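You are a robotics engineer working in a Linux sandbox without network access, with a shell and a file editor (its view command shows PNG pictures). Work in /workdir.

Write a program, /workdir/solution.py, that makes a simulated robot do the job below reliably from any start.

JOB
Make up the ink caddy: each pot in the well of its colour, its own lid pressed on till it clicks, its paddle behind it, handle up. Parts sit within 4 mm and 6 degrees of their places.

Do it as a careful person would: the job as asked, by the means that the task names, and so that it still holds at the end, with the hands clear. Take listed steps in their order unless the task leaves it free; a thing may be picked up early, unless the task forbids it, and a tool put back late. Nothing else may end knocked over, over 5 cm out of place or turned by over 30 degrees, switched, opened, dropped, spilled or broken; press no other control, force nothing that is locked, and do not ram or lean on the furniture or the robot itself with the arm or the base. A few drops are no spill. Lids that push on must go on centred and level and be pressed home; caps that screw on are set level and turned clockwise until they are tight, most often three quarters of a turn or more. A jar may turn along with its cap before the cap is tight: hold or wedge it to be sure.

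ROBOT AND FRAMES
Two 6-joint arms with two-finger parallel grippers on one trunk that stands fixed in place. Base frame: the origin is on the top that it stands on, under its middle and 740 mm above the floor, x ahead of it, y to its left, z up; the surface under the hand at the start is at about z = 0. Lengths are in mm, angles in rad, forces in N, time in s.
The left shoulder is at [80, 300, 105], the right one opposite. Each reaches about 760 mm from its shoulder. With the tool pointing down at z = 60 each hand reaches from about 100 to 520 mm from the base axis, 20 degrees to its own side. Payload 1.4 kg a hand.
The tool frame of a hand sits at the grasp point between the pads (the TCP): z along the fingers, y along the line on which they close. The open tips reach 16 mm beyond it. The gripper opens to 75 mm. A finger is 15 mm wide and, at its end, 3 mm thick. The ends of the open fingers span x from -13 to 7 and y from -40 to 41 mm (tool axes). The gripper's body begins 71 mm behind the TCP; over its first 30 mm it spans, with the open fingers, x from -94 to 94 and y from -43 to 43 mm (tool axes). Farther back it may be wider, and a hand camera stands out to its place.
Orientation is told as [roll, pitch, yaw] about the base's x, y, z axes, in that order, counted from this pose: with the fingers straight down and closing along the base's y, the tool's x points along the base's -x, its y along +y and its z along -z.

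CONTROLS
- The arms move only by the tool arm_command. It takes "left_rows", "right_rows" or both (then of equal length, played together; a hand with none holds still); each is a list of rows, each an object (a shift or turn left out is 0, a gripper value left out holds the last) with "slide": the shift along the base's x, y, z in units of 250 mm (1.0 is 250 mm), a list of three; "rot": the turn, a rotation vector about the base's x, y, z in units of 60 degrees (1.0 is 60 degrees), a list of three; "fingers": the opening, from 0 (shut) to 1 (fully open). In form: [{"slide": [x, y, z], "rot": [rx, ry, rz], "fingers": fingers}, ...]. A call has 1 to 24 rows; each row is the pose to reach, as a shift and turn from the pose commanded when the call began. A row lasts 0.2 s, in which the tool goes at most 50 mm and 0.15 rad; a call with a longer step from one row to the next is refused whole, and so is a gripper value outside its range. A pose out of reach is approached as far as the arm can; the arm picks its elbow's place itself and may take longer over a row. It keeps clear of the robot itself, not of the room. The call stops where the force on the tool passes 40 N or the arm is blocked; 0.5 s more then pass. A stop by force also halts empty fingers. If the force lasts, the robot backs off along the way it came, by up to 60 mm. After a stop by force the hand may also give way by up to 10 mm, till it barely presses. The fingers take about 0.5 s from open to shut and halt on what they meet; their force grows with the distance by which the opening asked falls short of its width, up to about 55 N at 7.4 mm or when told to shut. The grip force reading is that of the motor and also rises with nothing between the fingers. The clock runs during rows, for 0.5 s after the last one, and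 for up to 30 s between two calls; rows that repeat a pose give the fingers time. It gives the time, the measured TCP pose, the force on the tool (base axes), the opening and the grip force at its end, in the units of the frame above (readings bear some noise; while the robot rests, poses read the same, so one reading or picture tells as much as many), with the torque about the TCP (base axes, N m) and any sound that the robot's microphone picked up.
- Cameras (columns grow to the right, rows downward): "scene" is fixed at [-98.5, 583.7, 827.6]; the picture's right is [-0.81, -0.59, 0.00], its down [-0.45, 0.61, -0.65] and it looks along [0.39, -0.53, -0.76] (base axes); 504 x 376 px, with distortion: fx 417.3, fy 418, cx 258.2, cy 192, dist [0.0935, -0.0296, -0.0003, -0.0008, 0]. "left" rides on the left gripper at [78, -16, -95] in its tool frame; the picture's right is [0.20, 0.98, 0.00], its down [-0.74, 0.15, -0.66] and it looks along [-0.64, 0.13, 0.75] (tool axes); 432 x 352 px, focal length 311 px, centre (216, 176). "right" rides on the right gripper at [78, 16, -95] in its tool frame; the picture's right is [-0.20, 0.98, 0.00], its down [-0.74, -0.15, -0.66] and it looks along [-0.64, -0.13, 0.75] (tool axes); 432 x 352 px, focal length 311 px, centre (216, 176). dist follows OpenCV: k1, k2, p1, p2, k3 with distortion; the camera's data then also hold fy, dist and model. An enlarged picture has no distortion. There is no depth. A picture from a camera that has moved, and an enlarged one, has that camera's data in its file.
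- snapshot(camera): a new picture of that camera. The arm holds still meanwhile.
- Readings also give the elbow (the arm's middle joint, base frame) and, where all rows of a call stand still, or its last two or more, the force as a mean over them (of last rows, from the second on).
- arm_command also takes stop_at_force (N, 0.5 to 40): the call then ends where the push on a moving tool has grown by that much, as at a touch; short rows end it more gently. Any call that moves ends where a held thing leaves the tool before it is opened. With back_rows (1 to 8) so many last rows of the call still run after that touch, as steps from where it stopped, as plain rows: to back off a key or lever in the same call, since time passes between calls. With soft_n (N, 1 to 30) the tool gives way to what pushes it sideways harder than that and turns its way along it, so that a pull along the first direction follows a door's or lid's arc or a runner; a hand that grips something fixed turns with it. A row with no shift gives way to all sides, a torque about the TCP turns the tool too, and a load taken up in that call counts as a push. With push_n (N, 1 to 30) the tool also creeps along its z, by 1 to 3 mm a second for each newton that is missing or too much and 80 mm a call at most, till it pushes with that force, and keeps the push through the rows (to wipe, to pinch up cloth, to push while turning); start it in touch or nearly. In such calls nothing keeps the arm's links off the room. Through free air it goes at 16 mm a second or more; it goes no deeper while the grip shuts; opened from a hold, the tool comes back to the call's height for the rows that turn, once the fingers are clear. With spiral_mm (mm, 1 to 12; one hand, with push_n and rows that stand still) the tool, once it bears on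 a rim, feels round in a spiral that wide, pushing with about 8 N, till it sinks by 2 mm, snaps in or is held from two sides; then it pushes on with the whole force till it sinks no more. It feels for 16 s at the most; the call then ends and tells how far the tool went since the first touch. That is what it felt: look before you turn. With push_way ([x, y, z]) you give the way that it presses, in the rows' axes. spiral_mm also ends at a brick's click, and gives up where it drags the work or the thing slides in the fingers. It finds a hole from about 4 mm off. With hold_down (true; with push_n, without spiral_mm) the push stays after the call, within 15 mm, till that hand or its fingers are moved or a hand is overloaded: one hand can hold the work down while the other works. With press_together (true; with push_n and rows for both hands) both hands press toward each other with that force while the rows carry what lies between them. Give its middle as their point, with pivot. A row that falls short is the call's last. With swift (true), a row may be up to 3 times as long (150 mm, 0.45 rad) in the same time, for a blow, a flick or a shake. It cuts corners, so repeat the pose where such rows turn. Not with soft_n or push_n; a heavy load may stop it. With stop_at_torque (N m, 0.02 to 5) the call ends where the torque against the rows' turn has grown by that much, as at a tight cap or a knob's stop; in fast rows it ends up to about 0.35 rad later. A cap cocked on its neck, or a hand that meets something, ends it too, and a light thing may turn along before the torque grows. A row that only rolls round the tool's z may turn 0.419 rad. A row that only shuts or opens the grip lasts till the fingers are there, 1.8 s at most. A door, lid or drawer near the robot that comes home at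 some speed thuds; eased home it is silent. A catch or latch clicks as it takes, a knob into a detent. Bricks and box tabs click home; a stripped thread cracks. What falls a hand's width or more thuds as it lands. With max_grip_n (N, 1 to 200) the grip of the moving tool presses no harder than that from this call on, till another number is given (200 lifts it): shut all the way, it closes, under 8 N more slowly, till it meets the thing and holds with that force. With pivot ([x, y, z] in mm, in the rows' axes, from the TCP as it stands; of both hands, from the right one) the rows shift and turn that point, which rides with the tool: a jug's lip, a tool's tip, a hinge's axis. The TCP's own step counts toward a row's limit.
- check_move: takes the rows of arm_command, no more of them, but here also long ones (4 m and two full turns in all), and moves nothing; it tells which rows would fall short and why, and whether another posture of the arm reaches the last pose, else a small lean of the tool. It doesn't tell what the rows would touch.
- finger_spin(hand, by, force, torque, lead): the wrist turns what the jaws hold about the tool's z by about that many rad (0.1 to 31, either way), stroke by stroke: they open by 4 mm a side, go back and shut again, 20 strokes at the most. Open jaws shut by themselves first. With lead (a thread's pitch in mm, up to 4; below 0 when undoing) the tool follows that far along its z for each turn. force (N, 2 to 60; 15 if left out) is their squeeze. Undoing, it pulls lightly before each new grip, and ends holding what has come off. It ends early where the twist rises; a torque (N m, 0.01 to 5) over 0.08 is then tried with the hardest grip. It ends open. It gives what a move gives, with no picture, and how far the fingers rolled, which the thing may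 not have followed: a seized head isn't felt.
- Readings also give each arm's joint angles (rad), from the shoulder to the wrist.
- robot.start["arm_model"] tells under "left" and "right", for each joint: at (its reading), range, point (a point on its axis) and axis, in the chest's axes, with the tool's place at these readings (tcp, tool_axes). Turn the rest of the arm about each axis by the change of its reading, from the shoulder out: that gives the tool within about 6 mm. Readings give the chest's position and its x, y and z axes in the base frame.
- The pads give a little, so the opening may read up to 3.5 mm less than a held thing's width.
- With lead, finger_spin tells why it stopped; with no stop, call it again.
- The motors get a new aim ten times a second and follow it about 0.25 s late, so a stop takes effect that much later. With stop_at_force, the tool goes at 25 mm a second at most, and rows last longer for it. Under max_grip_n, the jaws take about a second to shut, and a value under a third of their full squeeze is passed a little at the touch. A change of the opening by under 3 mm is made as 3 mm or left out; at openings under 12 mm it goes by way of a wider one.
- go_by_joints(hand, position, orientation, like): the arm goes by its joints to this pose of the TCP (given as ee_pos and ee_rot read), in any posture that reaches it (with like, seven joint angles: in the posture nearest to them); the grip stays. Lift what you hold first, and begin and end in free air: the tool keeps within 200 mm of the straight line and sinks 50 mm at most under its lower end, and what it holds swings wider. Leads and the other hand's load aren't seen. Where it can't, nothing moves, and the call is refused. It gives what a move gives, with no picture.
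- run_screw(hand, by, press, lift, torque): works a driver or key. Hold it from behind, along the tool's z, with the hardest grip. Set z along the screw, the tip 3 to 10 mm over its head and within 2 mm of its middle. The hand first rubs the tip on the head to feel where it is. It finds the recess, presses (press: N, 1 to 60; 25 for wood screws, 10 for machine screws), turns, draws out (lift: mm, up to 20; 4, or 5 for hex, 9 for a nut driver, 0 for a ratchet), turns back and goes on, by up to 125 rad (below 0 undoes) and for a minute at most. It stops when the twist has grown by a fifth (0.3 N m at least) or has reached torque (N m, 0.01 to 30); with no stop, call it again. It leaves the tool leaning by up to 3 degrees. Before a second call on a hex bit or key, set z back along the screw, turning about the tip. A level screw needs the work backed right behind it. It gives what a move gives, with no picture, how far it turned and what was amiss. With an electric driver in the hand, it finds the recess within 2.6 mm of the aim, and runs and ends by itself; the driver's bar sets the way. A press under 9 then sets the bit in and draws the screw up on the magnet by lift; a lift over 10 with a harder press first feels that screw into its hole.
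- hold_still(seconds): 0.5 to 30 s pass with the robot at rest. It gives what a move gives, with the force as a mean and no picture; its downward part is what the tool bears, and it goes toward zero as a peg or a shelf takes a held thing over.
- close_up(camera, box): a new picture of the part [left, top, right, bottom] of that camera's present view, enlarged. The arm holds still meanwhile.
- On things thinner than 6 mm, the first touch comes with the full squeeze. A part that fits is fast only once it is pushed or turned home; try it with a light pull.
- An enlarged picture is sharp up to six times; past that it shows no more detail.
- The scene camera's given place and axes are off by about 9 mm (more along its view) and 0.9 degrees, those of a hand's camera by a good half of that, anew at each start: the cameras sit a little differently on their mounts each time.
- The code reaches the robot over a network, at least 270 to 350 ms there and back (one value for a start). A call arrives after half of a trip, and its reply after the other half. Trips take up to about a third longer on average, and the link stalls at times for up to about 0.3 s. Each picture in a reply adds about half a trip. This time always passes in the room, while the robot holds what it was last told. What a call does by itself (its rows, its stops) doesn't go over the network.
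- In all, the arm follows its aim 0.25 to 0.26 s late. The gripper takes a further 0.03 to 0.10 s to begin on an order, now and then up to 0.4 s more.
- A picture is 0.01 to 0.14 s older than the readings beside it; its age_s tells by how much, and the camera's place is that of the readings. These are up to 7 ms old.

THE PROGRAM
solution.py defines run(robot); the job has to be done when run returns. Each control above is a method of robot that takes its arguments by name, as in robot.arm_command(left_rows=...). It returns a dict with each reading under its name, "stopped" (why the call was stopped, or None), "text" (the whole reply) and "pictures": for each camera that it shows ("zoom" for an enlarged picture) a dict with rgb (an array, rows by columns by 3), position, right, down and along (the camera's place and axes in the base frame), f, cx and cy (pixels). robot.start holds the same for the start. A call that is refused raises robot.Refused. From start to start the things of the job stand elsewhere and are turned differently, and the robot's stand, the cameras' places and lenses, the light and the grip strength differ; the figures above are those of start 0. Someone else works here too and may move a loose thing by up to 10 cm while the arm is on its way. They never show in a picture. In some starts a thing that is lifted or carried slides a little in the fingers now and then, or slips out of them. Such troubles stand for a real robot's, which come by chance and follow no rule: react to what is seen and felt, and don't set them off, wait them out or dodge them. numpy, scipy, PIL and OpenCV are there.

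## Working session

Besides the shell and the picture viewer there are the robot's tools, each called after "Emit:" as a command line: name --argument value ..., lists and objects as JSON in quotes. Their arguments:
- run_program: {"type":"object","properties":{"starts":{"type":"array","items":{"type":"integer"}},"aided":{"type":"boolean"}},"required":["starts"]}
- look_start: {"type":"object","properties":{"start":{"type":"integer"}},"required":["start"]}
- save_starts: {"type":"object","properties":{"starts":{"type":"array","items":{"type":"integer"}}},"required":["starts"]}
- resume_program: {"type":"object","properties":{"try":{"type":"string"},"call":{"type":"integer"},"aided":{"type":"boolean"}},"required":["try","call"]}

Start 0 reads:
t: 0.0
left_ee_pos: [397.0, 295.2, 114.4]
left_ee_rot: [-0.009, 0.015, 0.002]
left_wrist_force: [-0.5, 0.6, 0.8]
left_torque: [-0.01, 0.01, -0.01]
left_gripper_width: 75.0
left_gripper_force: 0.1
left_joint angles: [0.009, 0.44, 0.0, 1.33, 1.386, 1.562, 0.01]
left_elbow: [192.9, 299.1, 344.0]
right_ee_pos: [398.6, -296.1, 120.7]
right_ee_rot: [0.004, 0.021, 0.0]
right_wrist_force: [-0.4, 0.1, 0.2]
right_torque: [-0.05, 0.0, -0.03]
right_gripper_width: 75.0
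right_gripper_force: 0.1
right_joint angles: [0.009, 0.454, 0.0, 1.286, 1.422, 1.567, 0.009]
right_elbow: [196.0, -299.0, 341.9]
chest position: [0.1, 0.0, 105.1]
chest axes: [[1.0, 0.0, 0.0], [0.0, 1.0, 0.0], [0.0, 0.0, 1.0]]
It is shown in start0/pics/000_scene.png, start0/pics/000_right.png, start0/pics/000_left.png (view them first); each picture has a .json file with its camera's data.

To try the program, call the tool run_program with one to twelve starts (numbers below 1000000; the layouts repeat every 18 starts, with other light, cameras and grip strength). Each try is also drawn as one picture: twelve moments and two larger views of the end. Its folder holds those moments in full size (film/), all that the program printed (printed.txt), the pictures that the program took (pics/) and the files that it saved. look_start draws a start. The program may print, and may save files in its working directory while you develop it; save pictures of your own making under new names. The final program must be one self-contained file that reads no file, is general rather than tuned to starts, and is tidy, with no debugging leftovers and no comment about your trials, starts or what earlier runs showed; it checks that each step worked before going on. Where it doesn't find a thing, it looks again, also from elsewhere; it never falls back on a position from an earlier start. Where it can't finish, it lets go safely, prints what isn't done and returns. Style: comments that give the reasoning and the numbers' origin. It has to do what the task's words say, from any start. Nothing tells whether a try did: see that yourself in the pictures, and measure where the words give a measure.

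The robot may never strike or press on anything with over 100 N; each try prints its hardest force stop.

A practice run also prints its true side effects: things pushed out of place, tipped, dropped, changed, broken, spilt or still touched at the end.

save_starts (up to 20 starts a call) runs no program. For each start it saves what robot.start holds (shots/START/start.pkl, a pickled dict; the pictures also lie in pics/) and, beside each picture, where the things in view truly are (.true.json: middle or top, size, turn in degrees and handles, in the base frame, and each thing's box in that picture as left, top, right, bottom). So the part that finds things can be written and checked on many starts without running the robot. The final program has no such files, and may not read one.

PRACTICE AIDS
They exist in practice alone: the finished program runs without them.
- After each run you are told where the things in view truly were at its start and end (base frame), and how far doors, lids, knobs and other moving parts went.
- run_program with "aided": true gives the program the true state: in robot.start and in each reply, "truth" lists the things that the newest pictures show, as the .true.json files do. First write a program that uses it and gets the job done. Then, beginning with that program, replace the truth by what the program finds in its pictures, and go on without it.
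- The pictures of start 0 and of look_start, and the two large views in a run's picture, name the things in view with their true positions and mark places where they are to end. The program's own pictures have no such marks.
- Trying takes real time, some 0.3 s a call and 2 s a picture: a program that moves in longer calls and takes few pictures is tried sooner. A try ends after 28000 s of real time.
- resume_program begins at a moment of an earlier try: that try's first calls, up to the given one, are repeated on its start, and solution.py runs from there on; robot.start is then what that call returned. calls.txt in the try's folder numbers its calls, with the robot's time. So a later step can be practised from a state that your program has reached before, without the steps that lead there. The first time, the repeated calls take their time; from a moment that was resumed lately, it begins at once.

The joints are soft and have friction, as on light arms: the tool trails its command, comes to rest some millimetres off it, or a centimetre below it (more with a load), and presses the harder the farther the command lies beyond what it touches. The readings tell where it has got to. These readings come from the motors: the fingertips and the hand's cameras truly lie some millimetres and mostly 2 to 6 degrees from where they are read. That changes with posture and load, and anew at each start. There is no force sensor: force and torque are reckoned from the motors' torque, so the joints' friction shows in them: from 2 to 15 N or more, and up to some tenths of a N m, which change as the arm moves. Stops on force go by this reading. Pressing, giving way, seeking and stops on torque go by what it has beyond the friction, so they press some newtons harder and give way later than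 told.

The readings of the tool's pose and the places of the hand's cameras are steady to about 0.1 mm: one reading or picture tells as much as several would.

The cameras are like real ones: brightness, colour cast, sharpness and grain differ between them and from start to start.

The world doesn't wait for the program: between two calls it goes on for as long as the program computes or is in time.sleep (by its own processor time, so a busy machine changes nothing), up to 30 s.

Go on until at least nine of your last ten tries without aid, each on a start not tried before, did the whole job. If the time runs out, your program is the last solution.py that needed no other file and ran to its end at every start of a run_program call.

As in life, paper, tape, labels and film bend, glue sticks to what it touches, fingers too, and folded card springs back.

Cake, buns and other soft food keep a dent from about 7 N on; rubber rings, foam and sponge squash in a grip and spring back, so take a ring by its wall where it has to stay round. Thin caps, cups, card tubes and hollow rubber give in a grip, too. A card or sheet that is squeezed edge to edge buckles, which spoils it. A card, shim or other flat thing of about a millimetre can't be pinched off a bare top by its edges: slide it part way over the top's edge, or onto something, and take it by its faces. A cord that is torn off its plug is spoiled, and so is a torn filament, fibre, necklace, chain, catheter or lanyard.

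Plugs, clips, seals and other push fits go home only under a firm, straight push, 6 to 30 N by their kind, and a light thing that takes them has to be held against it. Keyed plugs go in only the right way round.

```bash
cd /workdir; ls -laR . | head -50; cat start0/pics/*.json; nproc; python3 -V; pip list 2>/dev/null
```

```text
.:
total 16
drwxr-xr-x  4 agent agent 4096 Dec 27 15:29 .
drwxr-xr-x 22 root  root  4096 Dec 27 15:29 ..
drwxr-xr-x  2 agent agent 4096 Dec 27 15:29 pics
drwxr-xr-x  3 agent agent 4096 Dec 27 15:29 start0

./pics:
total 8
drwxr-xr-x 2 agent agent 4096 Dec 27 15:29 .
drwxr-xr-x 4 agent agent 4096 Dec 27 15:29 ..

./start0:
total 12
drwxr-xr-x 3 agent agent 4096 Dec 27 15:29 .
drwxr-xr-x 4 agent agent 4096 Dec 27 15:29 ..
drwxr-xr-x 2 agent agent 4096 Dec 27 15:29 pics

./start0/pics:
total 752
drwxr-xr-x 2 agent agent   4096 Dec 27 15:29 .
drwxr-xr-x 3 agent agent   4096 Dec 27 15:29 ..
-rw-r--r-- 1 agent agent    195 Jan  1  1970 000_left.json
-rw-r--r-- 1 agent agent 193012 Jan  1  1970 000_left.png
-rw-r--r-- 1 agent agent    194 Jan  1  1970 000_right.json
-rw-r--r-- 1 agent agent 207076 Jan  1  1970 000_right.png
-rw-r--r-- 1 agent agent    275 Jan  1  1970 000_scene.json
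-rw-r--r-- 1 agent agent 342162 Jan  1  1970 000_scene.png
{"position": [320.6, 280.2, 210.4], "right": [-0.2059, 0.9786, -0.004], "down": [0.7474, 0.1599, 0.6449], "along": [0.6316, 0.1298, -0.7643], "f": 311.1, "cx": 216.0, "cy": 176.0, "age_s": 0.048}{"position": [321.9, -279.7, 217.0], "right": [0.2017, 0.9795, 0.0003], "down": [0.7518, -0.155, 0.641], "along": [0.6278, -0.129, -0.7676], "f": 311.1, "cx": 216.0, "cy": 176.0, "age_s": 0.055}{"position": [-98.5, 583.7, 827.6], "right": [-0.8058, -0.5921, 0.0], "down": [-0.4485, 0.6103, -0.653], "along": [0.3866, -0.5262, -0.7574], "f": 417.3, "cx": 258.2, "cy": 192.0, "fy": 418.0, "dist": [0.0935, -0.0296, -0.0003, -0.0008, 0], "model": "radial", "age_s": 0.116}2
Python 3.13.15
```

View /workdir/start0/pics/000_scene.png

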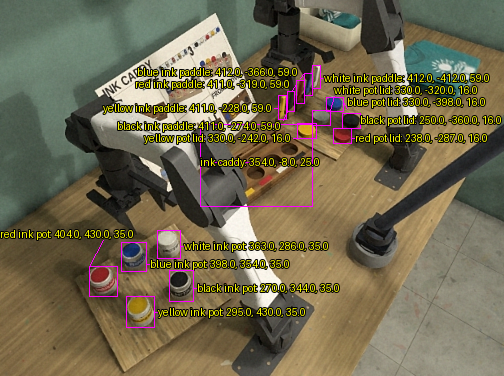

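View /workdir/start0/pics/000_right.png

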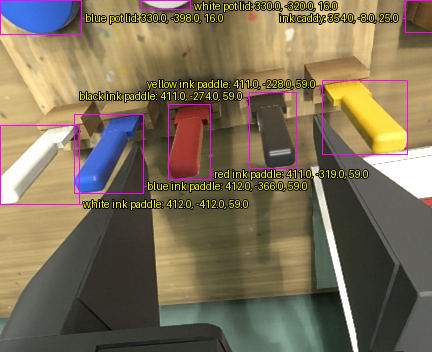

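View /workdir/start0/pics/000_left.png

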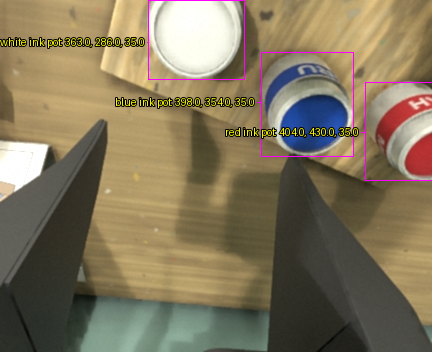

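Emit:
save_starts --starts '[0,1,2,3,4,5,6,7,8,9,10,11,12,13,14,15,16,17]'

```text
shots/0: start.pkl, pics/000_scene.true.json, pics/000_right.true.json, pics/000_left.true.json
shots/1: start.pkl, pics/000_scene.true.json, pics/000_right.true.json, pics/000_left.true.json
shots/2: start.pkl, pics/000_scene.true.json, pics/000_right.true.json, pics/000_left.true.json
shots/3: start.pkl, pics/000_scene.true.json, pics/000_right.true.json, pics/000_left.true.json
shots/4: start.pkl, pics/000_scene.true.json, pics/000_right.true.json, pics/000_left.true.json
shots/5: start.pkl, pics/000_scene.true.json, pics/000_right.true.json, pics/000_left.true.json
shots/6: start.pkl, pics/000_scene.true.json, pics/000_right.true.json, pics/000_left.true.json
shots/7: start.pkl, pics/000_scene.true.json, pics/000_right.true.json, pics/000_left.true.json
shots/8: start.pkl, pics/000_scene.true.json, pics/000_right.true.json, pics/000_left.true.json
shots/9: start.pkl, pics/000_scene.true.json, pics/000_right.true.json, pics/000_left.true.json
shots/10: start.pkl, pics/000_scene.true.json, pics/000_right.true.json, pics/000_left.true.json
shots/11: start.pkl, pics/000_scene.true.json, pics/000_right.true.json, pics/000_left.true.json
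shots/12: start.pkl, pics/000_scene.true.json, pics/000_right.true.json, pics/000_left.true.json
shots/13: start.pkl, pics/000_scene.true.json, pics/000_right.true.json, pics/000_left.true.json
shots/14: start.pkl, pics/000_scene.true.json, pics/000_right.true.json, pics/000_left.true.json
shots/15: start.pkl, pics/000_scene.true.json, pics/000_right.true.json, pics/000_left.true.json
shots/16: start.pkl, pics/000_scene.true.json, pics/000_right.true.json, pics/000_left.true.json
shots/17: start.pkl, pics/000_scene.true.json, pics/000_right.true.json, pics/000_left.true.json
```

Emit:
look_start --start 1

```text
t: 0.0
left_ee_pos: [391.8, 294.9, 109.8]
left_ee_rot: [-0.008, 0.039, 0.0]
left_wrist_force: [0.4, -0.6, 0.1]
left_torque: [0.0, 0.02, 0.01]
left_gripper_width: 75.0
left_gripper_force: 0.1
left_joint angles: [0.01, 0.44, 0.0, 1.354, 1.386, 1.56, 0.01]
left_elbow: [193.0, 298.9, 343.9]
right_ee_pos: [397.9, -296.4, 120.5]
right_ee_rot: [0.003, 0.023, -0.005]
right_wrist_force: [-0.2, -0.3, -0.2]
right_torque: [-0.01, 0.01, -0.03]
right_gripper_width: 75.0
right_gripper_force: 0.0
right_joint angles: [0.007, 0.454, 0.0, 1.288, 1.422, 1.567, 0.012]
right_elbow: [196.0, -299.0, 341.8]
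chest position: [0.1, 0.0, 104.9]
chest axes: [[1.0, 0.0, 0.0], [0.0, 1.0, 0.0], [0.0, 0.0, 1.0]]
pictures: runs/002_start1/pics/000_scene.png, runs/002_start1/pics/000_right.png, runs/002_start1/pics/000_left.png
```

```bash
cd /workdir; ls -R shots/0; cat shots/0/pics/000_scene.true.json; echo; python3 -c "
import pickle
d=pickle.load(open('shots/0/start.pkl','rb'))
for k,v in d.items():
    if k=='pictures':
        for c,p in v.items(): print(c,{a:(b if a!='rgb' else b.shape) for a,b in p.items()})
    else: print(k,v)
"
```

```text
shots/0:
pics
start.pkl

shots/0/pics:
000_left.json
000_left.png
000_left.true.json
000_right.json
000_right.png
000_right.true.json
000_scene.json
000_scene.png
000_scene.true.json
{"time_s": 0.0, "things": [{"name": "ink caddy", "centre": [354.0, -8.0, 25.0], "size": [330.0, 126.0, 50.0], "yaw": -99.0, "tilt": 0, "foot_top_z": [0.0, 50.0], "box": [200, 124, 312, 206]}, {"name": "blue ink pot", "centre": [398.0, 354.0, 35.0], "size": [45.0, 45.0, 52.0], "yaw": -106.0, "tilt": 0, "foot_top_z": [9.0, 61.0], "box": [121, 242, 146, 271]}, {"name": "blue ink paddle", "centre": [412.0, -366.0, 59.0], "size": [20.0, 10.0, 100.0], "yaw": -90.0, "tilt": 2, "foot_top_z": [9.0, 109.0], "box": [304, 73, 312, 95]}, {"name": "yellow ink pot", "centre": [295.0, 430.0, 35.0], "size": [45.0, 45.0, 52.0], "yaw": -106.0, "tilt": 0, "foot_top_z": [9.0, 61.0], "box": [126, 296, 154, 327]}, {"name": "yellow ink paddle", "centre": [411.0, -228.0, 59.0], "size": [20.0, 10.0, 100.0], "yaw": -90.0, "tilt": 2, "foot_top_z": [9.0, 109.0], "box": [278, 95, 286, 119]}, {"name": "red ink pot", "centre": [404.0, 430.0, 35.0], "size": [45.0, 45.0, 52.0], "yaw": -106.0, "tilt": 0, "foot_top_z": [9.0, 61.0], "box": [89, 266, 117, 296]}, {"name": "red ink paddle", "centre":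 [411.0, -319.0, 59.0], "size": [20.0, 10.0, 100.0], "yaw": -90.0, "tilt": 3, "foot_top_z": [9.0, 110.0], "box": [296, 80, 304, 103]}, {"name": "white ink pot", "centre": [363.0, 286.0, 35.0], "size": [45.0, 45.0, 52.0], "yaw": -106.0, "tilt": 0, "foot_top_z": [9.0, 61.0], "box": [157, 230, 180, 258]}, {"name": "white ink paddle", "centre": [412.0, -412.0, 59.0], "size": [20.0, 10.0, 100.0], "yaw": -90.0, "tilt": 2, "foot_top_z": [9.0, 109.0], "box": [312, 65, 320, 88]}, {"name": "black ink pot", "centre": [270.0, 344.0, 35.0], "size": [45.0, 45.0, 52.0], "yaw": -106.0, "tilt": 0, "foot_top_z": [9.0, 61.0], "box": [169, 270, 193, 301]}, {"name": "black ink paddle", "centre": [411.0, -274.0, 59.0], "size": [20.0, 10.0, 100.0], "yaw": -90.0, "tilt": 2, "foot_top_z": [9.0, 109.0], "box": [287, 91, 294, 111]}, {"name": "blue pot lid", "centre": [330.0, -398.0, 16.0], "size": [50.0, 50.0, 14.0], "yaw": -90.0, "tilt": 0, "foot_top_z": [9.0, 23.0], "box": [326, 97, 343, 111]}, {"name": "yellow pot lid", "centre": [330.0, -242.0, 16.0], "size": [50.0, 50.0, 14.0], "yaw": -90.0, "tilt": 0, "foot_top_z": [9.0, 23.0], "box": [297, 123, 316, 138]}, {"name": "red pot lid", "centre": [238.0, -287.0, 16.0], "size": [50.0, 50.0, 14.0], "yaw": -63.0, "tilt": 0, "foot_top_z": [9.0, 23.0], "box": [333, 128, 351, 143]}, {"name": "white pot lid", "centre": [330.0, -320.0, 16.0], "size": [50.0, 50.0, 14.0], "yaw": -90.0, "tilt": 0, "foot_top_z": [9.0, 23.0], "box": [312, 110, 330, 125]}, {"name": "black pot lid", "centre": [250.0, -360.0, 16.0], "size": [50.0, 50.0, 14.0], "yaw": -90.0, "tilt": 0, "foot_top_z": [9.0, 23.0], "box": [342, 113, 360, 128]}]}
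stopped None
text t: 0.0
left_ee_pos: [397.0, 295.2, 114.4]
left_ee_rot: [-0.009, 0.015, 0.002]
left_wrist_force: [-0.5, 0.6, 0.8]
left_torque: [-0.01, 0.01, -0.01]
left_gripper_width: 75.0
left_gripper_force: 0.1
left_joint angles: [0.009, 0.44, 0.0, 1.33, 1.386, 1.562, 0.01]
left_elbow: [192.9, 299.1, 344.0]
right_ee_pos: [398.6, -296.1, 120.7]
right_ee_rot: [0.004, 0.021, 0.0]
right_wrist_force: [-0.4, 0.1, 0.2]
right_torque: [-0.05, 0.0, -0.03]
right_gripper_width: 75.0
right_gripper_force: 0.1
right_joint angles: [0.009, 0.454, 0.0, 1.286, 1.422, 1.567, 0.009]
right_elbow: [196.0, -299.0, 341.9]
chest position: [0.1, 0.0, 105.1]
chest axes: [[1.0, 0.0, 0.0], [0.0, 1.0, 0.0], [0.0, 0.0, 1.0]]
t 0.0
left_ee_pos [397.0, 295.2, 114.4]
left_ee_rot [-0.009, 0.015, 0.002]
left_wrist_force [-0.5, 0.6, 0.8]
left_torque [-0.01, 0.01, -0.01]
left_gripper_width 75.0
left_gripper_force 0.1
left_joint angles [0.009, 0.44, 0.0, 1.33, 1.386, 1.562, 0.01]
left_elbow [192.9, 299.1, 344.0]
right_ee_pos [398.6, -296.1, 120.7]
right_ee_rot [0.004, 0.021, 0.0]
right_wrist_force [-0.4, 0.1, 0.2]
right_torque [-0.05, 0.0, -0.03]
right_gripper_width 75.0
right_gripper_force 0.1
right_joint angles [0.009, 0.454, 0.0, 1.286, 1.422, 1.567, 0.009]
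right_elbow [196.0, -299.0, 341.9]
chest position [0.1, 0.0, 105.1]
chest axes [[1.0, 0.0, 0.0], [0.0, 1.0, 0.0], [0.0, 0.0, 1.0]]
scene {'position': array([-98.5, 583.7, 827.6]), 'right': array([-0.8058, -0.5921,  0.    ]), 'down': array([-0.4485,  0.6103, -0.653 ]), 'along': array([ 0.3866, -0.5262, -0.7574]), 'f': 417.3, 'cx': 258.2, 'cy': 192.0, 'fy': 418.0, 'dist': array([ 0.0935, -0.0296, -0.0003, -0.0008,  0.    ]), 'model': 'radial', 'age_s': 0.116, 'rgb': (376, 504, 3)}
right {'position': array([ 321.9, -279.7,  217. ]), 'right': array([2.017e-01, 9.795e-01, 3.000e-04]), 'down': array([ 0.7518, -0.155 ,  0.641 ]), 'along': array([ 0.6278, -0.129 , -0.7676]), 'f': 311.1, 'cx': 216.0, 'cy': 176.0, 'age_s': 0.055, 'rgb': (352, 432, 3)}
left {'position': array([320.6, 280.2, 210.4]), 'right': array([-0.2059,  0.9786, -0.004 ]), 'down': array([0.7474, 0.1599, 0.6449]), 'along': array([ 0.6316,  0.1298, -0.7643]), 'f': 311.1, 'cx': 216.0, 'cy': 176.0, 'age_s': 0.048, 'rgb': (352, 432, 3)}
arm_model {'left': {'at': [0.00855, 0.44052, 0.0, 1.33012, 1.38614, 1.56277, 0.00977], 'range': [[-2.58309, 3.01942], [-1.53589, 2.05949], [0.0, 0.0], [0.03491, 3.05433], [-1.53589, 1.53589], [0.03491, 3.10669], [-2.05949, 2.05949]], 'point': [[60.0, 300.0, -40.9], [80.0, 299.8, 0.0], [80.0, 299.8, 0.0], [192.6, 298.8, 238.8], [444.6, 296.7, 249.0], [483.0, 296.4, 174.4], [442.9, 296.4, 139.7]], 'axis': [[0.0, 0.0, -1.0], [0.0086, 1.0, 0.0], [0.0, 0.0, 0.0], [0.0086, 1.0, 0.0], [0.0086, 1.0, 0.0], [0.9998, -0.0086, -0.0153], [0.0154, 0.008, 0.9999]], 'slides': [False, False, False, False, False, False, False], 'tcp': [396.9, 295.3, 9.4], 'tool_axes': [[-0.9999, -0.0012, 0.0154], [-0.0013, 1.0, -0.008], [-0.0154, -0.008, -0.9999]]}, 'right': {'at': [0.00855, 0.45448, 0.0, 1.28596, 1.42209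, 1.56696, 0.00925], 'range': [[-2.58309, 3.01942], [-1.53589, 2.05949], [0.0, 0.0], [0.03491, 3.05433], [-1.53589, 1.53589], [0.03491, 3.10669], [-2.05949, 2.05949]], 'point': [[60.0, -300.0, -40.9], [80.0, -299.8, 0.0], [80.0, -299.8, 0.0], [195.9, -298.8, 237.2], [447.5, -296.7, 255.0], [485.4, -296.4, 180.2], [445.2, -296.6, 145.8]], 'axis': [[0.0, 0.0, 1.0], [-0.0086, 1.0, 0.0], [0.0, 0.0, 0.0], [-0.0086, 1.0, 0.0], [-0.0086, 1.0, 0.0], [-0.9997, -0.0086, 0.0209], [-0.0209, 0.0037, -0.9998]], 'slides': [False, False, False, False, False, False, False], 'tcp': [398.5, -296.1, 15.7], 'tool_axes': [[-0.9998, 0.0006, 0.0209], [0.0007, 1.0, 0.0037], [-0.0209, 0.0037, -0.9998]]}}
```

View /workdir/runs/002_start1/pics/000_scene.png

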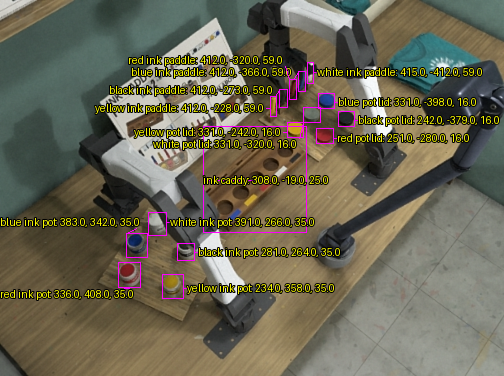

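```bash
cd /workdir; cat > tab.py <<'E'
import json,sys
for s in range(18):
    d={}
    for c in ('scene','left','right'):
        for t in json.load(open(f'shots/{s}/pics/000_{c}.true.json'))['things']:
            d[t['name']]=t
    sc=json.load(open(f'shots/{s}/pics/000_scene.json'))
    print('---',s,sc['position'],sc['along'])
    for kind in ('caddy','ink pot','lid','paddle'):
        print('  ',kind,' | '.join(f"{n.split()[0]} {t['centre'][0]:.0f},{t['centre'][1]:.0f},{t['centre'][2]:.0f} y{t['yaw']:.0f} t{t['tilt']}" + (f" {t['size']}" if n.split()[0] in('ink','red') else '') for n,t in sorted(d.items()) if n.endswith(kind)))
    o=[n for n in d if not any(n.endswith(k) for k in ('caddy','ink pot','lid','paddle'))]
    if o: print('  other',o)
E
python3 tab.py
python3 -c "
from PIL import Image
for k in range(2):
    im=Image.new('RGB',(504*3,376*3))
    for i in range(9):
        im.paste(Image.open(f'shots/{k*9+i}/pics/000_scene.png'),(504*(i%3),376*(i//3)))
    im.save(f'pics/all{k}.png')
"
```

```text
--- 0 [-98.5, 583.7, 827.6] [0.3866, -0.5262, -0.7574]
   caddy ink 354,-8,25 y-99 t0 [330.0, 126.0, 50.0]
   ink pot black 270,344,35 y-106 t0 | blue 398,354,35 y-106 t0 | red 404,430,35 y-106 t0 [45.0, 45.0, 52.0] | white 363,286,35 y-106 t0 | yellow 295,430,35 y-106 t0
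   lid black 250,-360,16 y-90 t0 | blue 330,-398,16 y-90 t0 | red 238,-287,16 y-63 t0 [50.0, 50.0, 14.0] | white 330,-320,16 y-90 t0 | yellow 330,-242,16 y-90 t0
   paddle black 411,-274,59 y-90 t2 | blue 412,-366,59 y-90 t2 | red 411,-319,59 y-90 t3 [20.0, 10.0, 100.0] | white 412,-412,59 y-90 t2 | yellow 411,-228,59 y-90 t2
--- 1 [-234.5, 585.9, 1220.1] [0.3597, -0.4065, -0.8399]
   caddy ink 308,-19,25 y-90 t0 [330.0, 126.0, 50.0]
   ink pot black 281,264,35 y-73 t0 | blue 383,342,35 y-73 t0 | red 336,408,35 y-46 t0 [45.0, 45.0, 52.0] | white 391,266,35 y-73 t0 | yellow 234,358,35 y33 t0
   lid black 242,-379,16 y-23 t0 | blue 331,-398,16 y-90 t0 | red 251,-280,16 y-90 t0 [50.0, 50.0, 14.0] | white 331,-320,16 y-90 t0 | yellow 331,-242,16 y-90 t0
   paddle black 412,-273,59 y-90 t3 | blue 412,-366,59 y-90 t2 | red 412,-320,59 y-90 t3 [20.0, 10.0, 100.0] | white 415,-412,59 y-90 t2 | yellow 412,-228,59 y-90 t2
--- 2 [-82.4, -5.2, 622.3] [0.5531, -0.0371, -0.8323]
   caddy ink 309,-51,25 y-99 t0 [330.0, 126.0, 50.0]
   ink pot black 247,252,35 y-89 t0 | blue 366,298,35 y-89 t0 | red 358,385,35 y88 t0 [45.0, 45.0, 52.0] | white 352,223,35 y-89 t0 | yellow 245,342,35 y-89 t0
   lid red 200,-330,16 y-90 t0 [50.0, 50.0, 14.0] | white 280,-370,16 y-90 t0 | yellow 280,-292,16 y-90 t0
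   paddle black 361,-324,59 y-90 t2 | blue 361,-416,59 y-90 t2 | red 361,-370,59 y-90 t2 [20.0, 10.0, 100.0] | yellow 361,-278,59 y-90 t2
  other ['pot board', 'lid board', 'caddy leaflet']
--- 3 [-147.9, -785.7, 1062.8] [0.305, 0.5872, -0.7498]
   caddy ink 369,6,25 y-92 t0 [330.0, 126.0, 50.0]
   ink pot black 285,313,35 y-90 t0 | blue 405,357,35 y-90 t0 | red 391,432,35 y-90 t0 [45.0, 45.0, 52.0] | white 389,282,35 y-90 t0 | yellow 285,403,35 y-90 t0
   lid black 232,-345,16 y-95 t0 | blue 308,-390,16 y-95 t0 | red 239,-266,16 y-95 t0 [50.0, 50.0, 14.0] | white 315,-313,16 y-95 t0 | yellow 323,-235,16 y-95 t0
   paddle black 401,-274,59 y-95 t1 | blue 392,-366,59 y-95 t2 | red 396,-320,59 y-95 t4 [20.0, 10.0, 100.0] | white 391,-412,59 y-95 t2 | yellow 405,-229,59 y-95 t2
--- 4 [-52.6, 493.1, 907.7] [0.3082, -0.4324, -0.8474]
   caddy ink 372,-2,25 y85 t0 [330.0, 126.0, 50.0]
   ink pot black 251,331,35 y-114 t0 | blue 379,324,35 y-114 t0 | red 395,398,35 y-114 t0 [45.0, 45.0, 52.0] | white 334,261,35 y-114 t0 | yellow 287,413,35 y-114 t0
   lid black 232,-374,16 y134 t0 | blue 313,-405,16 y-94 t0 | red 238,-294,16 y-97 t0 [50.0, 50.0, 14.0] | white 318,-327,16 y-94 t0 | yellow 323,-250,16 y-94 t0
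   paddle black 402,-287,59 y-94 t2 | blue 396,-379,59 y-94 t2 | red 398,-333,59 y-94 t3 [20.0, 10.0, 100.0] | white 393,-424,59 y-94 t2 | yellow 405,-241,59 y-94 t2
--- 5 [-162.5, -779.2, 1085.4] [0.3236, 0.5783, -0.7489]
   caddy ink 349,4,25 y-87 t0 [330.0, 126.0, 50.0]
   ink pot black 289,278,35 y172 t0 | blue 395,319,35 y-93 t0 | red 384,395,35 y-93 t0 [45.0, 45.0, 52.0] | white 360,225,35 y160 t0 | yellow 278,371,35 y-93 t0
   lid black 241,-365,16 y-92 t0 | blue 320,-406,16 y-92 t0 | red 245,-285,16 y-92 t0 [50.0, 50.0, 14.0] | white 323,-328,16 y-92 t0 | yellow 326,-250,16 y-92 t0
   paddle black 406,-286,59 y-92 t2 | blue 402,-378,59 y-92 t2 | red 404,-332,59 y-92 t3 [20.0, 10.0, 100.0] | white 401,-424,59 y-92 t2 | yellow 408,-240,59 y-92 t2
--- 6 [-519.2, -922.2, 663.3] [0.6161, 0.6638, -0.4241]
   caddy ink 325,-46,25 y-77 t0 [330.0, 126.0, 50.0]
   ink pot black 271,249,35 y-96 t0 | blue 396,281,35 y-96 t0 | red 389,357,35 y-96 t0 [45.0, 45.0, 52.0] | white 373,208,35 y-96 t0 | yellow 281,339,35 y-96 t0
   lid black 236,-411,16 y-90 t0 | blue 317,-449,16 y-90 t0 | red 236,-331,16 y-90 t0 [50.0, 50.0, 14.0] | white 316,-371,16 y-90 t0 | yellow 326,-288,16 y-25 t0
   paddle black 396,-324,59 y-90 t4 | blue 398,-416,59 y-90 t2 | red 398,-370,59 y-90 t2 [20.0, 10.0, 100.0] | white 398,-462,59 y-90 t2 | yellow 397,-278,59 y-90 t2
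--- 7 [70.3, -319.0, 1056.7] [0.1631, 0.268, -0.9495]
   caddy ink 366,-37,25 y-95 t0 [330.0, 126.0, 50.0]
   ink pot black 268,309,35 y-85 t0 | blue 403,308,35 y-104 t0 | red 407,384,35 y-104 t0 [45.0, 45.0, 52.0] | white 370,239,35 y-104 t0 | yellow 298,381,35 y-104 t0
   lid black 223,-427,16 y-91 t0 | blue 303,-466,16 y-91 t0 | red 225,-347,16 y-91 t0 [50.0, 50.0, 14.0] | white 304,-388,16 y-91 t0 | yellow 305,-310,16 y-91 t0
   paddle black 386,-343,59 y-91 t2 | blue 385,-435,59 y-91 t2 | red 385,-389,59 y-91 t2 [20.0, 10.0, 100.0] | white 384,-481,59 y-91 t2 | yellow 387,-297,59 y-91 t2
--- 8 [-118.8, 535.5, 812.4] [0.4007, -0.5297, -0.7476]
   caddy ink 328,3,25 y-85 t0 [330.0, 126.0, 50.0]
   ink pot black 285,269,35 y-88 t0 | blue 384,331,35 y-171 t0 | red 386,393,35 y-88 t0 [45.0, 45.0, 52.0] | white 391,243,35 y-88 t0 | yellow 282,359,35 y-88 t0
   lid black 221,-393,16 y-91 t0 | blue 300,-433,16 y-91 t0 | red 209,-316,16 y-118 t0 [50.0, 50.0, 14.0] | white 302,-355,16 y-91 t0 | yellow 304,-277,16 y-91 t0
   paddle black 384,-310,59 y-91 t2 | blue 382,-402,59 y-91 t2 | red 383,-356,59 y-91 t2 [20.0, 10.0, 100.0] | white 381,-448,59 y-91 t2 | yellow 384,-264,59 y-91 t4
--- 9 [-40.5, 517.4, 856.6] [0.2758, -0.5376, -0.7968]
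   caddy ink 348,-46,25 y-92 t0 [330.0, 126.0, 50.0]
   ink pot black 246,244,35 y-94 t0 | blue 358,295,35 y-91 t0 | red 358,357,35 y-94 t0 [45.0, 45.0, 52.0] | yellow 239,336,35 y-160 t0
   lid black 189,-429,16 y-90 t0 | blue 269,-467,16 y-90 t0 | red 188,-349,16 y-90 t0 [50.0, 50.0, 14.0] | white 282,-395,16 y66 t0 | yellow 268,-311,16 y-90 t0
   paddle black 350,-342,59 y-90 t2 | blue 350,-434,59 y-90 t2 | red 350,-388,59 y-90 t2 [20.0, 10.0, 100.0] | white 350,-480,59 y-90 t2 | yellow 349,-296,59 y-90 t2
  other ['pot board']
--- 10 [-228.0, -663.3, 1212.5] [0.3556, 0.4488, -0.8198]
   caddy ink 344,-41,25 y-97 t0 [330.0, 126.0, 50.0]
   ink pot black 283,270,35 y-99 t0 | blue 409,295,35 y-99 t0 | red 392,377,35 y-81 t0 [45.0, 45.0, 52.0] | white 382,224,35 y-99 t0 | yellow 298,359,35 y-99 t0
   lid black 235,-437,16 y-82 t0 | blue 333,-469,16 y-117 t0 | red 228,-347,16 y27 t0 [50.0, 50.0, 14.0] | white 309,-386,16 y-82 t0 | yellow 310,-290,16 y-117 t0
   paddle black 383,-329,59 y-82 t3 | blue 396,-420,59 y-82 t2 | red 389,-374,59 y-82 t2 [20.0, 10.0, 100.0] | white 402,-465,59 y-82 t2 | yellow 376,-283,59 y-82 t2
--- 11 [61.3, 269.0, 1078.0] [0.1588, -0.1151, -0.9806]
   caddy ink 335,105,25 y-88 t0 [330.0, 126.0, 50.0]
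   ink pot black 293,390,35 y-81 t0 | blue 404,454,35 y-81 t0 | red 389,522,35 y-7 t0 [45.0, 45.0, 52.0] | white 402,378,35 y-81 t0 | yellow 279,479,35 y-81 t0
   lid black 232,-281,16 y-91 t0 | blue 312,-320,16 y-91 t0 | red 233,-201,16 y-91 t0 [50.0, 50.0, 14.0] | white 313,-242,16 y-91 t0 | yellow 314,-164,16 y-91 t0
   paddle black 395,-197,59 y-91 t2 | blue 394,-289,59 y-91 t2 | red 394,-243,59 y-91 t2 [20.0, 10.0, 100.0] | white 393,-335,59 y-91 t2 | yellow 395,-151,59 y-91 t2
--- 12 [-192.1, 476.9, 861.1] [0.4643, -0.4147, -0.7826]
   caddy ink 321,-7,25 y-95 t0 [330.0, 126.0, 50.0]
   ink pot black 251,327,35 y13 t0 | blue 396,349,35 y-101 t0 | red 396,426,35 y-101 t0 [45.0, 45.0, 52.0] | white 367,279,35 y-101 t0 | yellow 287,417,35 y-101 t0
   lid black 232,-377,16 y-96 t0 | blue 308,-422,16 y-96 t0 | red 239,-297,16 y-96 t0 [50.0, 50.0, 14.0] | white 315,-345,16 y-96 t0 | yellow 324,-253,16 y-28 t0
   paddle black 400,-307,59 y-96 t2 | blue 392,-398,59 y-96 t2 | red 396,-352,59 y-96 t2 [20.0, 10.0, 100.0] | white 387,-444,59 y-96 t2 | yellow 405,-261,59 y-96 t2
--- 13 [-200.9, 474.3, 862.1] [0.4695, -0.4142, -0.7797]
   caddy ink 387,11,25 y-96 t0 [330.0, 126.0, 50.0]
   ink pot black 288,334,35 y-94 t0 | blue 411,370,35 y-94 t0 | red 402,446,35 y-94 t0 [45.0, 45.0, 52.0] | white 391,296,35 y-94 t0 | yellow 295,423,35 y-94 t0
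   lid black 230,-391,16 y-90 t0 | blue 310,-429,16 y-90 t0 | red 230,-312,16 y-90 t0 [50.0, 50.0, 14.0] | white 310,-351,16 y-90 t0 | yellow 310,-273,16 y-90 t0
   paddle black 391,-305,59 y-90 t2 | blue 392,-397,59 y-90 t2 | red 392,-351,59 y-90 t2 [20.0, 10.0, 100.0] | white 392,-443,59 y-90 t2 | yellow 391,-259,59 y-90 t4
--- 14 [-86.7, 311.9, 1042.1] [0.3092, -0.1505, -0.939]
   caddy ink 352,102,25 y-95 t0 [330.0, 126.0, 50.0]
   ink pot black 271,406,35 y-75 t0 | blue 374,481,35 y-75 t0 | red 354,542,35 y13 t0 [45.0, 45.0, 52.0] | white 401,404,35 y-68 t0 | yellow 247,493,35 y-75 t0
   lid black 246,-266,16 y-90 t0 | blue 327,-304,16 y-90 t0 | red 246,-186,16 y-90 t0 [50.0, 50.0, 14.0] | white 326,-226,16 y-90 t0 | yellow 325,-147,16 y-90 t0
   paddle black 410,-179,59 y-90 t2 | blue 407,-271,59 y-90 t3 | red 411,-225,59 y-90 t3 [20.0, 10.0, 100.0] | white 408,-318,59 y-90 t3 | yellow 410,-133,59 y-90 t2
--- 15 [-191.1, 520.1, 789.7] [0.4886, -0.5202, -0.7005]
   caddy ink 339,-48,25 y-95 t0 [330.0, 126.0, 50.0]
   ink pot black 289,251,35 y-84 t0 | blue 404,309,35 y-84 t0 | red 381,382,35 y-84 t0 [45.0, 45.0, 52.0] | white 397,233,35 y-84 t0 | yellow 280,341,35 y-84 t0
   lid black 251,-424,16 y3 t0 | blue 343,-456,16 y80 t0 | red 250,-330,16 y-90 t0 [50.0, 50.0, 14.0] | white 330,-370,16 y-90 t0 | yellow 330,-292,16 y-90 t0
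   paddle black 411,-324,59 y-90 t3 | blue 411,-416,59 y-90 t2 | red 411,-370,59 y-90 t2 [20.0, 10.0, 100.0] | white 411,-462,59 y-90 t2 | yellow 411,-278,59 y-90 t2
--- 16 [-278.8, -757.2, 1056.4] [0.3967, 0.549, -0.7357]
   caddy ink 375,-10,25 y-95 t0 [330.0, 126.0, 50.0]
   ink pot black 279,317,35 y-159 t0 | blue 430,364,35 y34 t0 | red 397,453,35 y-10 t0 [45.0, 45.0, 52.0] | white 396,283,35 y-91 t0 | yellow 292,404,35 y-91 t0
   lid black 240,-370,16 y-86 t0 | blue 322,-401,16 y-86 t0 | red 236,-270,16 y-56 t0 [50.0, 50.0, 14.0] | white 317,-324,16 y-86 t0 | yellow 311,-246,16 y-86 t0
   paddle black 394,-271,59 y-86 t2 | blue 401,-363,59 y-86 t2 | red 398,-318,59 y-86 t2 [20.0, 10.0, 100.0] | white 408,-409,59 y-86 t2 | yellow 391,-226,59 y-86 t2
--- 17 [-480.8, -770.9, 859.4] [0.6232, 0.5332, -0.5722]
   caddy ink 384,-10,25 y-98 t0 [330.0, 126.0, 50.0]
   ink pot black 267,266,35 y-89 t0 | blue 400,325,35 y-85 t0 | red 370,389,35 y-89 t0 [45.0, 45.0, 52.0] | white 373,239,35 y-89 t0 | yellow 268,373,35 y84 t0
   lid black 240,-364,16 y-91 t0 | blue 320,-404,16 y-91 t0 | red 242,-284,16 y-91 t0 [50.0, 50.0, 14.0] | white 321,-326,16 y-91 t0 | yellow 323,-248,16 y-91 t0
   paddle black 404,-282,59 y-91 t2 | blue 402,-374,59 y-91 t2 | red 402,-328,59 y-91 t3 [20.0, 10.0, 100.0] | white 401,-420,59 y-91 t2 | yellow 405,-236,59 y-91 t2
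```

View /workdir/pics/all0.png

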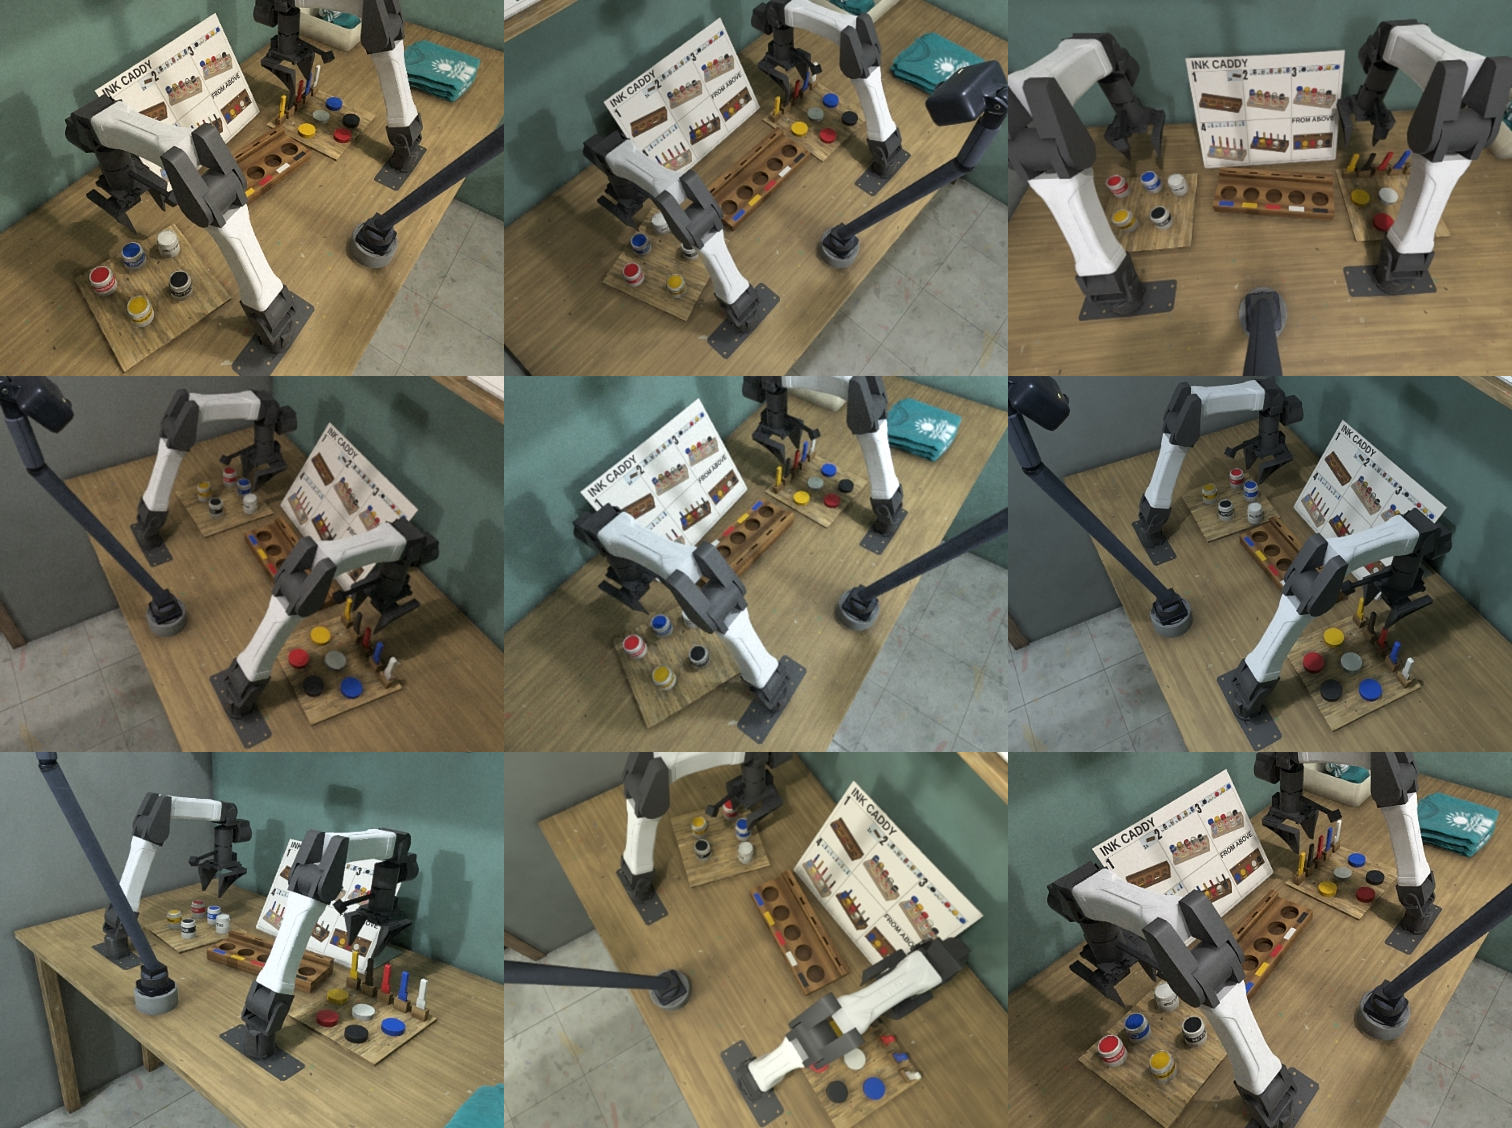

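View /workdir/pics/all1.png

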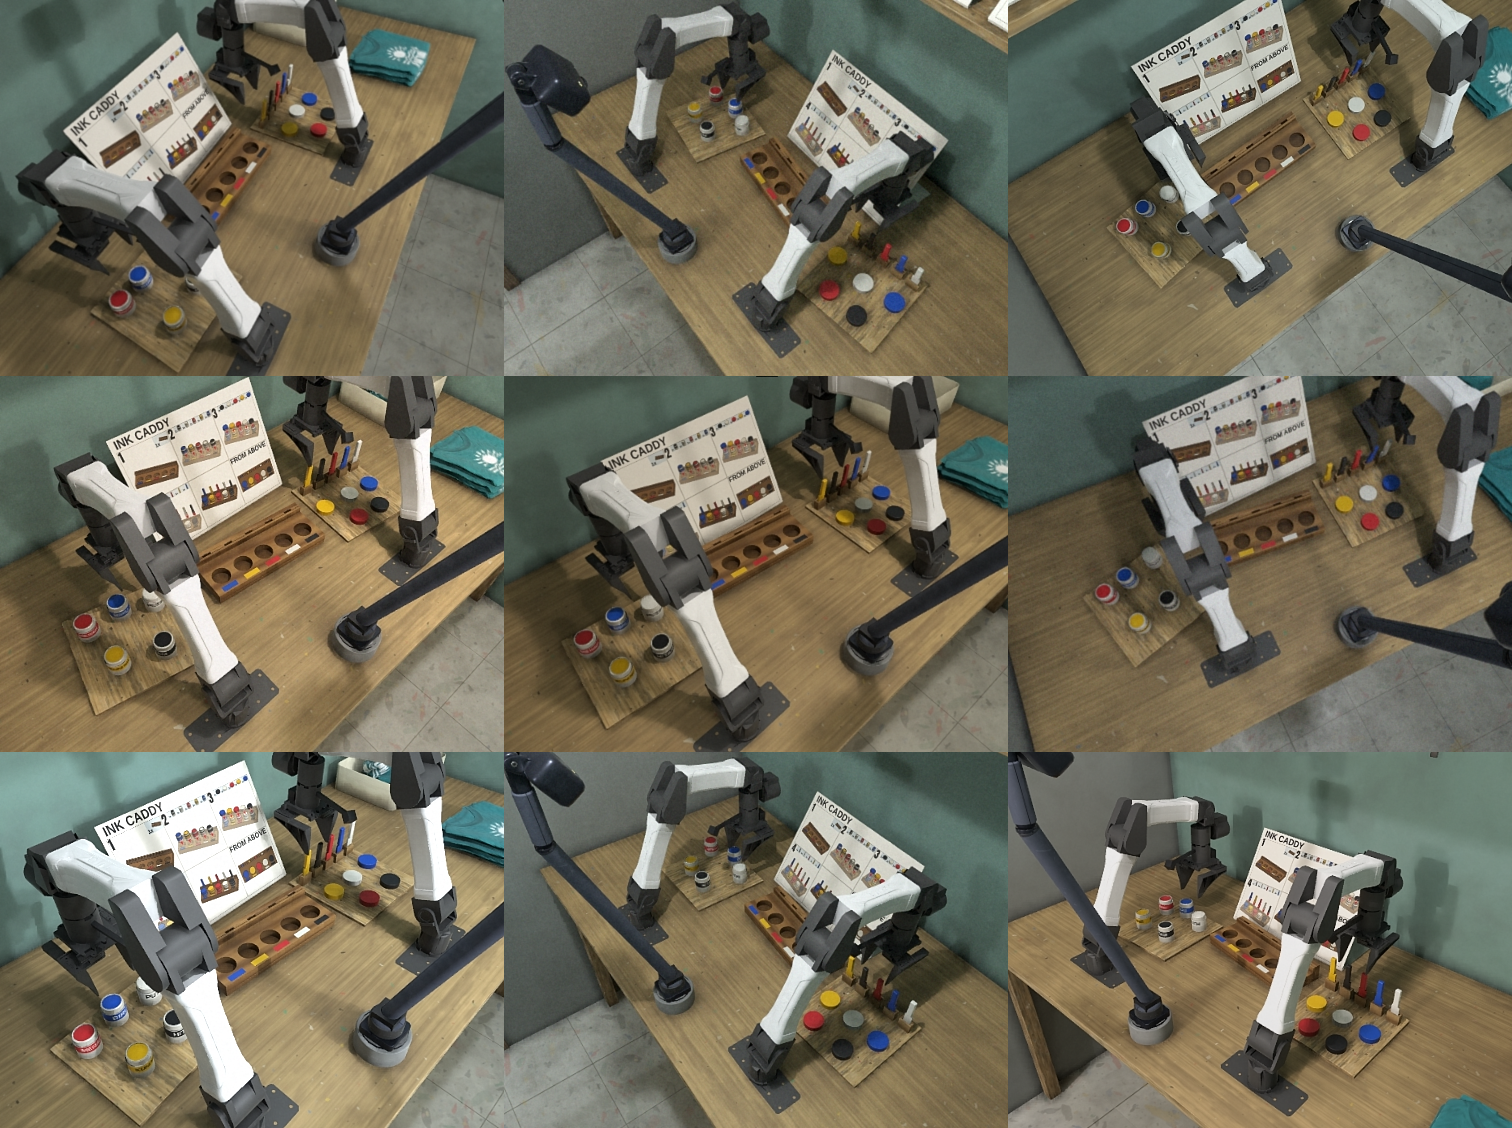

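```bash
cd /workdir; python3 - <<'E'
import json
for s in (2,9):
    for c in ('scene','left','right'):
        for t in json.load(open(f'shots/{s}/pics/000_{c}.true.json'))['things']:
            if t['name'] in ('pot board','lid board','caddy leaflet','ink caddy'): print(s,c,t)
E
cat > solution.py <<'E'
import numpy as np
def run(robot):
    for box in ([170,40,345,175],[195,160,335,230],[80,160,190,250],[325,140,425,240],[255,50,340,114],[255,105,340,169],[180,105,265,169],[180,50,265,114]):
        r=robot.close_up(camera='scene',box=box)
        print(r['text'])
        p=r['pictures']['zoom']
        print({k:(v if k!='rgb' else v.shape) for k,v in p.items()})
    r=robot.close_up(camera='left',box=[100,0,316,176])
    p=r['pictures']['zoom']
    print({k:(v if k!='rgb' else v.shape) for k,v in p.items()})
    r=robot.close_up(camera='right',box=[0,0,432,352])
    p=r['pictures']['zoom']
    print({k:(v if k!='rgb' else v.shape) for k,v in p.items()})
    print(r.keys())
    print(robot.start.get('truth'))
E
```

```text
2 scene {'name': 'ink caddy', 'centre': [309.0, -51.0, 25.0], 'size': [330.0, 126.0, 50.0], 'yaw': -99.0, 'tilt': 0, 'foot_top_z': [0.0, 50.0], 'box': [205, 167, 327, 220]}
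2 scene {'name': 'pot board', 'centre': [291.0, 297.0, 5.0], 'size': [240.0, 240.0, 9.0], 'yaw': -89.0, 'tilt': 0, 'foot_top_z': [0.0, 9.0], 'box': [96, 173, 190, 253]}
2 scene {'name': 'lid board', 'centre': [275.0, -370.0, 19.0], 'size': [240.0, 240.0, 37.0], 'yaw': -90.0, 'tilt': 0, 'foot_top_z': [0.0, 37.0], 'box': [327, 164, 443, 243]}
2 scene {'name': 'caddy leaflet', 'centre': [533.0, -49.0, 133.0], 'size': [420.0, 193.0, 265.0], 'yaw': -89.0, 'tilt': 0, 'foot_top_z': [0.0, 265.0], 'box': [177, 50, 336, 168]}
2 left {'name': 'ink caddy', 'centre': [309.0, -51.0, 25.0], 'size': [330.0, 126.0, 50.0], 'yaw': -99.0, 'tilt': 0, 'foot_top_z': [0.0, 50.0]}
2 left {'name': 'pot board', 'centre': [291.0, 297.0, 5.0], 'size': [240.0, 240.0, 9.0], 'yaw': -89.0, 'tilt': 0, 'foot_top_z': [0.0, 9.0], 'box': [26, 0, 432, 122]}
2 left {'name': 'lid board', 'centre': [275.0, -370.0, 19.0], 'size': [240.0, 240.0, 37.0], 'yaw': -90.0, 'tilt': 0, 'foot_top_z': [0.0, 37.0]}
2 left {'name': 'caddy leaflet', 'centre': [533.0, -49.0, 133.0], 'size': [420.0, 193.0, 265.0], 'yaw': -89.0, 'tilt': 0, 'foot_top_z': [0.0, 265.0], 'box': [0, 80, 37, 227]}
2 right {'name': 'ink caddy', 'centre': [309.0, -51.0, 25.0], 'size': [330.0, 126.0, 50.0], 'yaw': -99.0, 'tilt': 0, 'foot_top_z': [0.0, 50.0]}
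2 right {'name': 'pot board', 'centre': [291.0, 297.0, 5.0], 'size': [240.0, 240.0, 9.0], 'yaw': -89.0, 'tilt': 0, 'foot_top_z': [0.0, 9.0]}
2 right {'name': 'lid board', 'centre': [275.0, -370.0, 19.0], 'size': [240.0, 240.0, 37.0], 'yaw': -90.0, 'tilt': 0, 'foot_top_z': [0.0, 37.0], 'box': [0, 0, 281, 102]}
2 right {'name': 'caddy leaflet', 'centre': [533.0, -49.0, 133.0], 'size': [420.0, 193.0, 265.0], 'yaw': -89.0, 'tilt': 0, 'foot_top_z': [0.0, 265.0], 'box': [270, 77, 432, 352]}
9 scene {'name': 'ink caddy', 'centre': [348.0, -46.0, 25.0], 'size': [330.0, 126.0, 50.0], 'yaw': -92.0, 'tilt': 0, 'foot_top_z': [0.0, 50.0], 'box': [167, 126, 272, 227]}
9 scene {'name': 'pot board', 'centre': [293.0, 286.0, 5.0], 'size': [240.0, 240.0, 9.0], 'yaw': -94.0, 'tilt': 0, 'foot_top_z': [0.0, 9.0], 'box': [88, 250, 242, 375]}
9 left {'name': 'ink caddy', 'centre': [348.0, -46.0, 25.0], 'size': [330.0, 126.0, 50.0], 'yaw': -92.0, 'tilt': 0, 'foot_top_z': [0.0, 50.0]}
9 left {'name': 'pot board', 'centre': [293.0, 286.0, 5.0], 'size': [240.0, 240.0, 9.0], 'yaw': -94.0, 'tilt': 0, 'foot_top_z': [0.0, 9.0], 'box': [0, 0, 423, 126]}
9 right {'name': 'ink caddy', 'centre': [348.0, -46.0, 25.0], 'size': [330.0, 126.0, 50.0], 'yaw': -92.0, 'tilt': 0, 'foot_top_z': [0.0, 50.0], 'box': [341, 0, 432, 78]}
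9 right {'name': 'pot board', 'centre': [293.0, 286.0, 5.0], 'size': [240.0, 240.0, 9.0], 'yaw': -94.0, 'tilt': 0, 'foot_top_z': [0.0, 9.0]}
```

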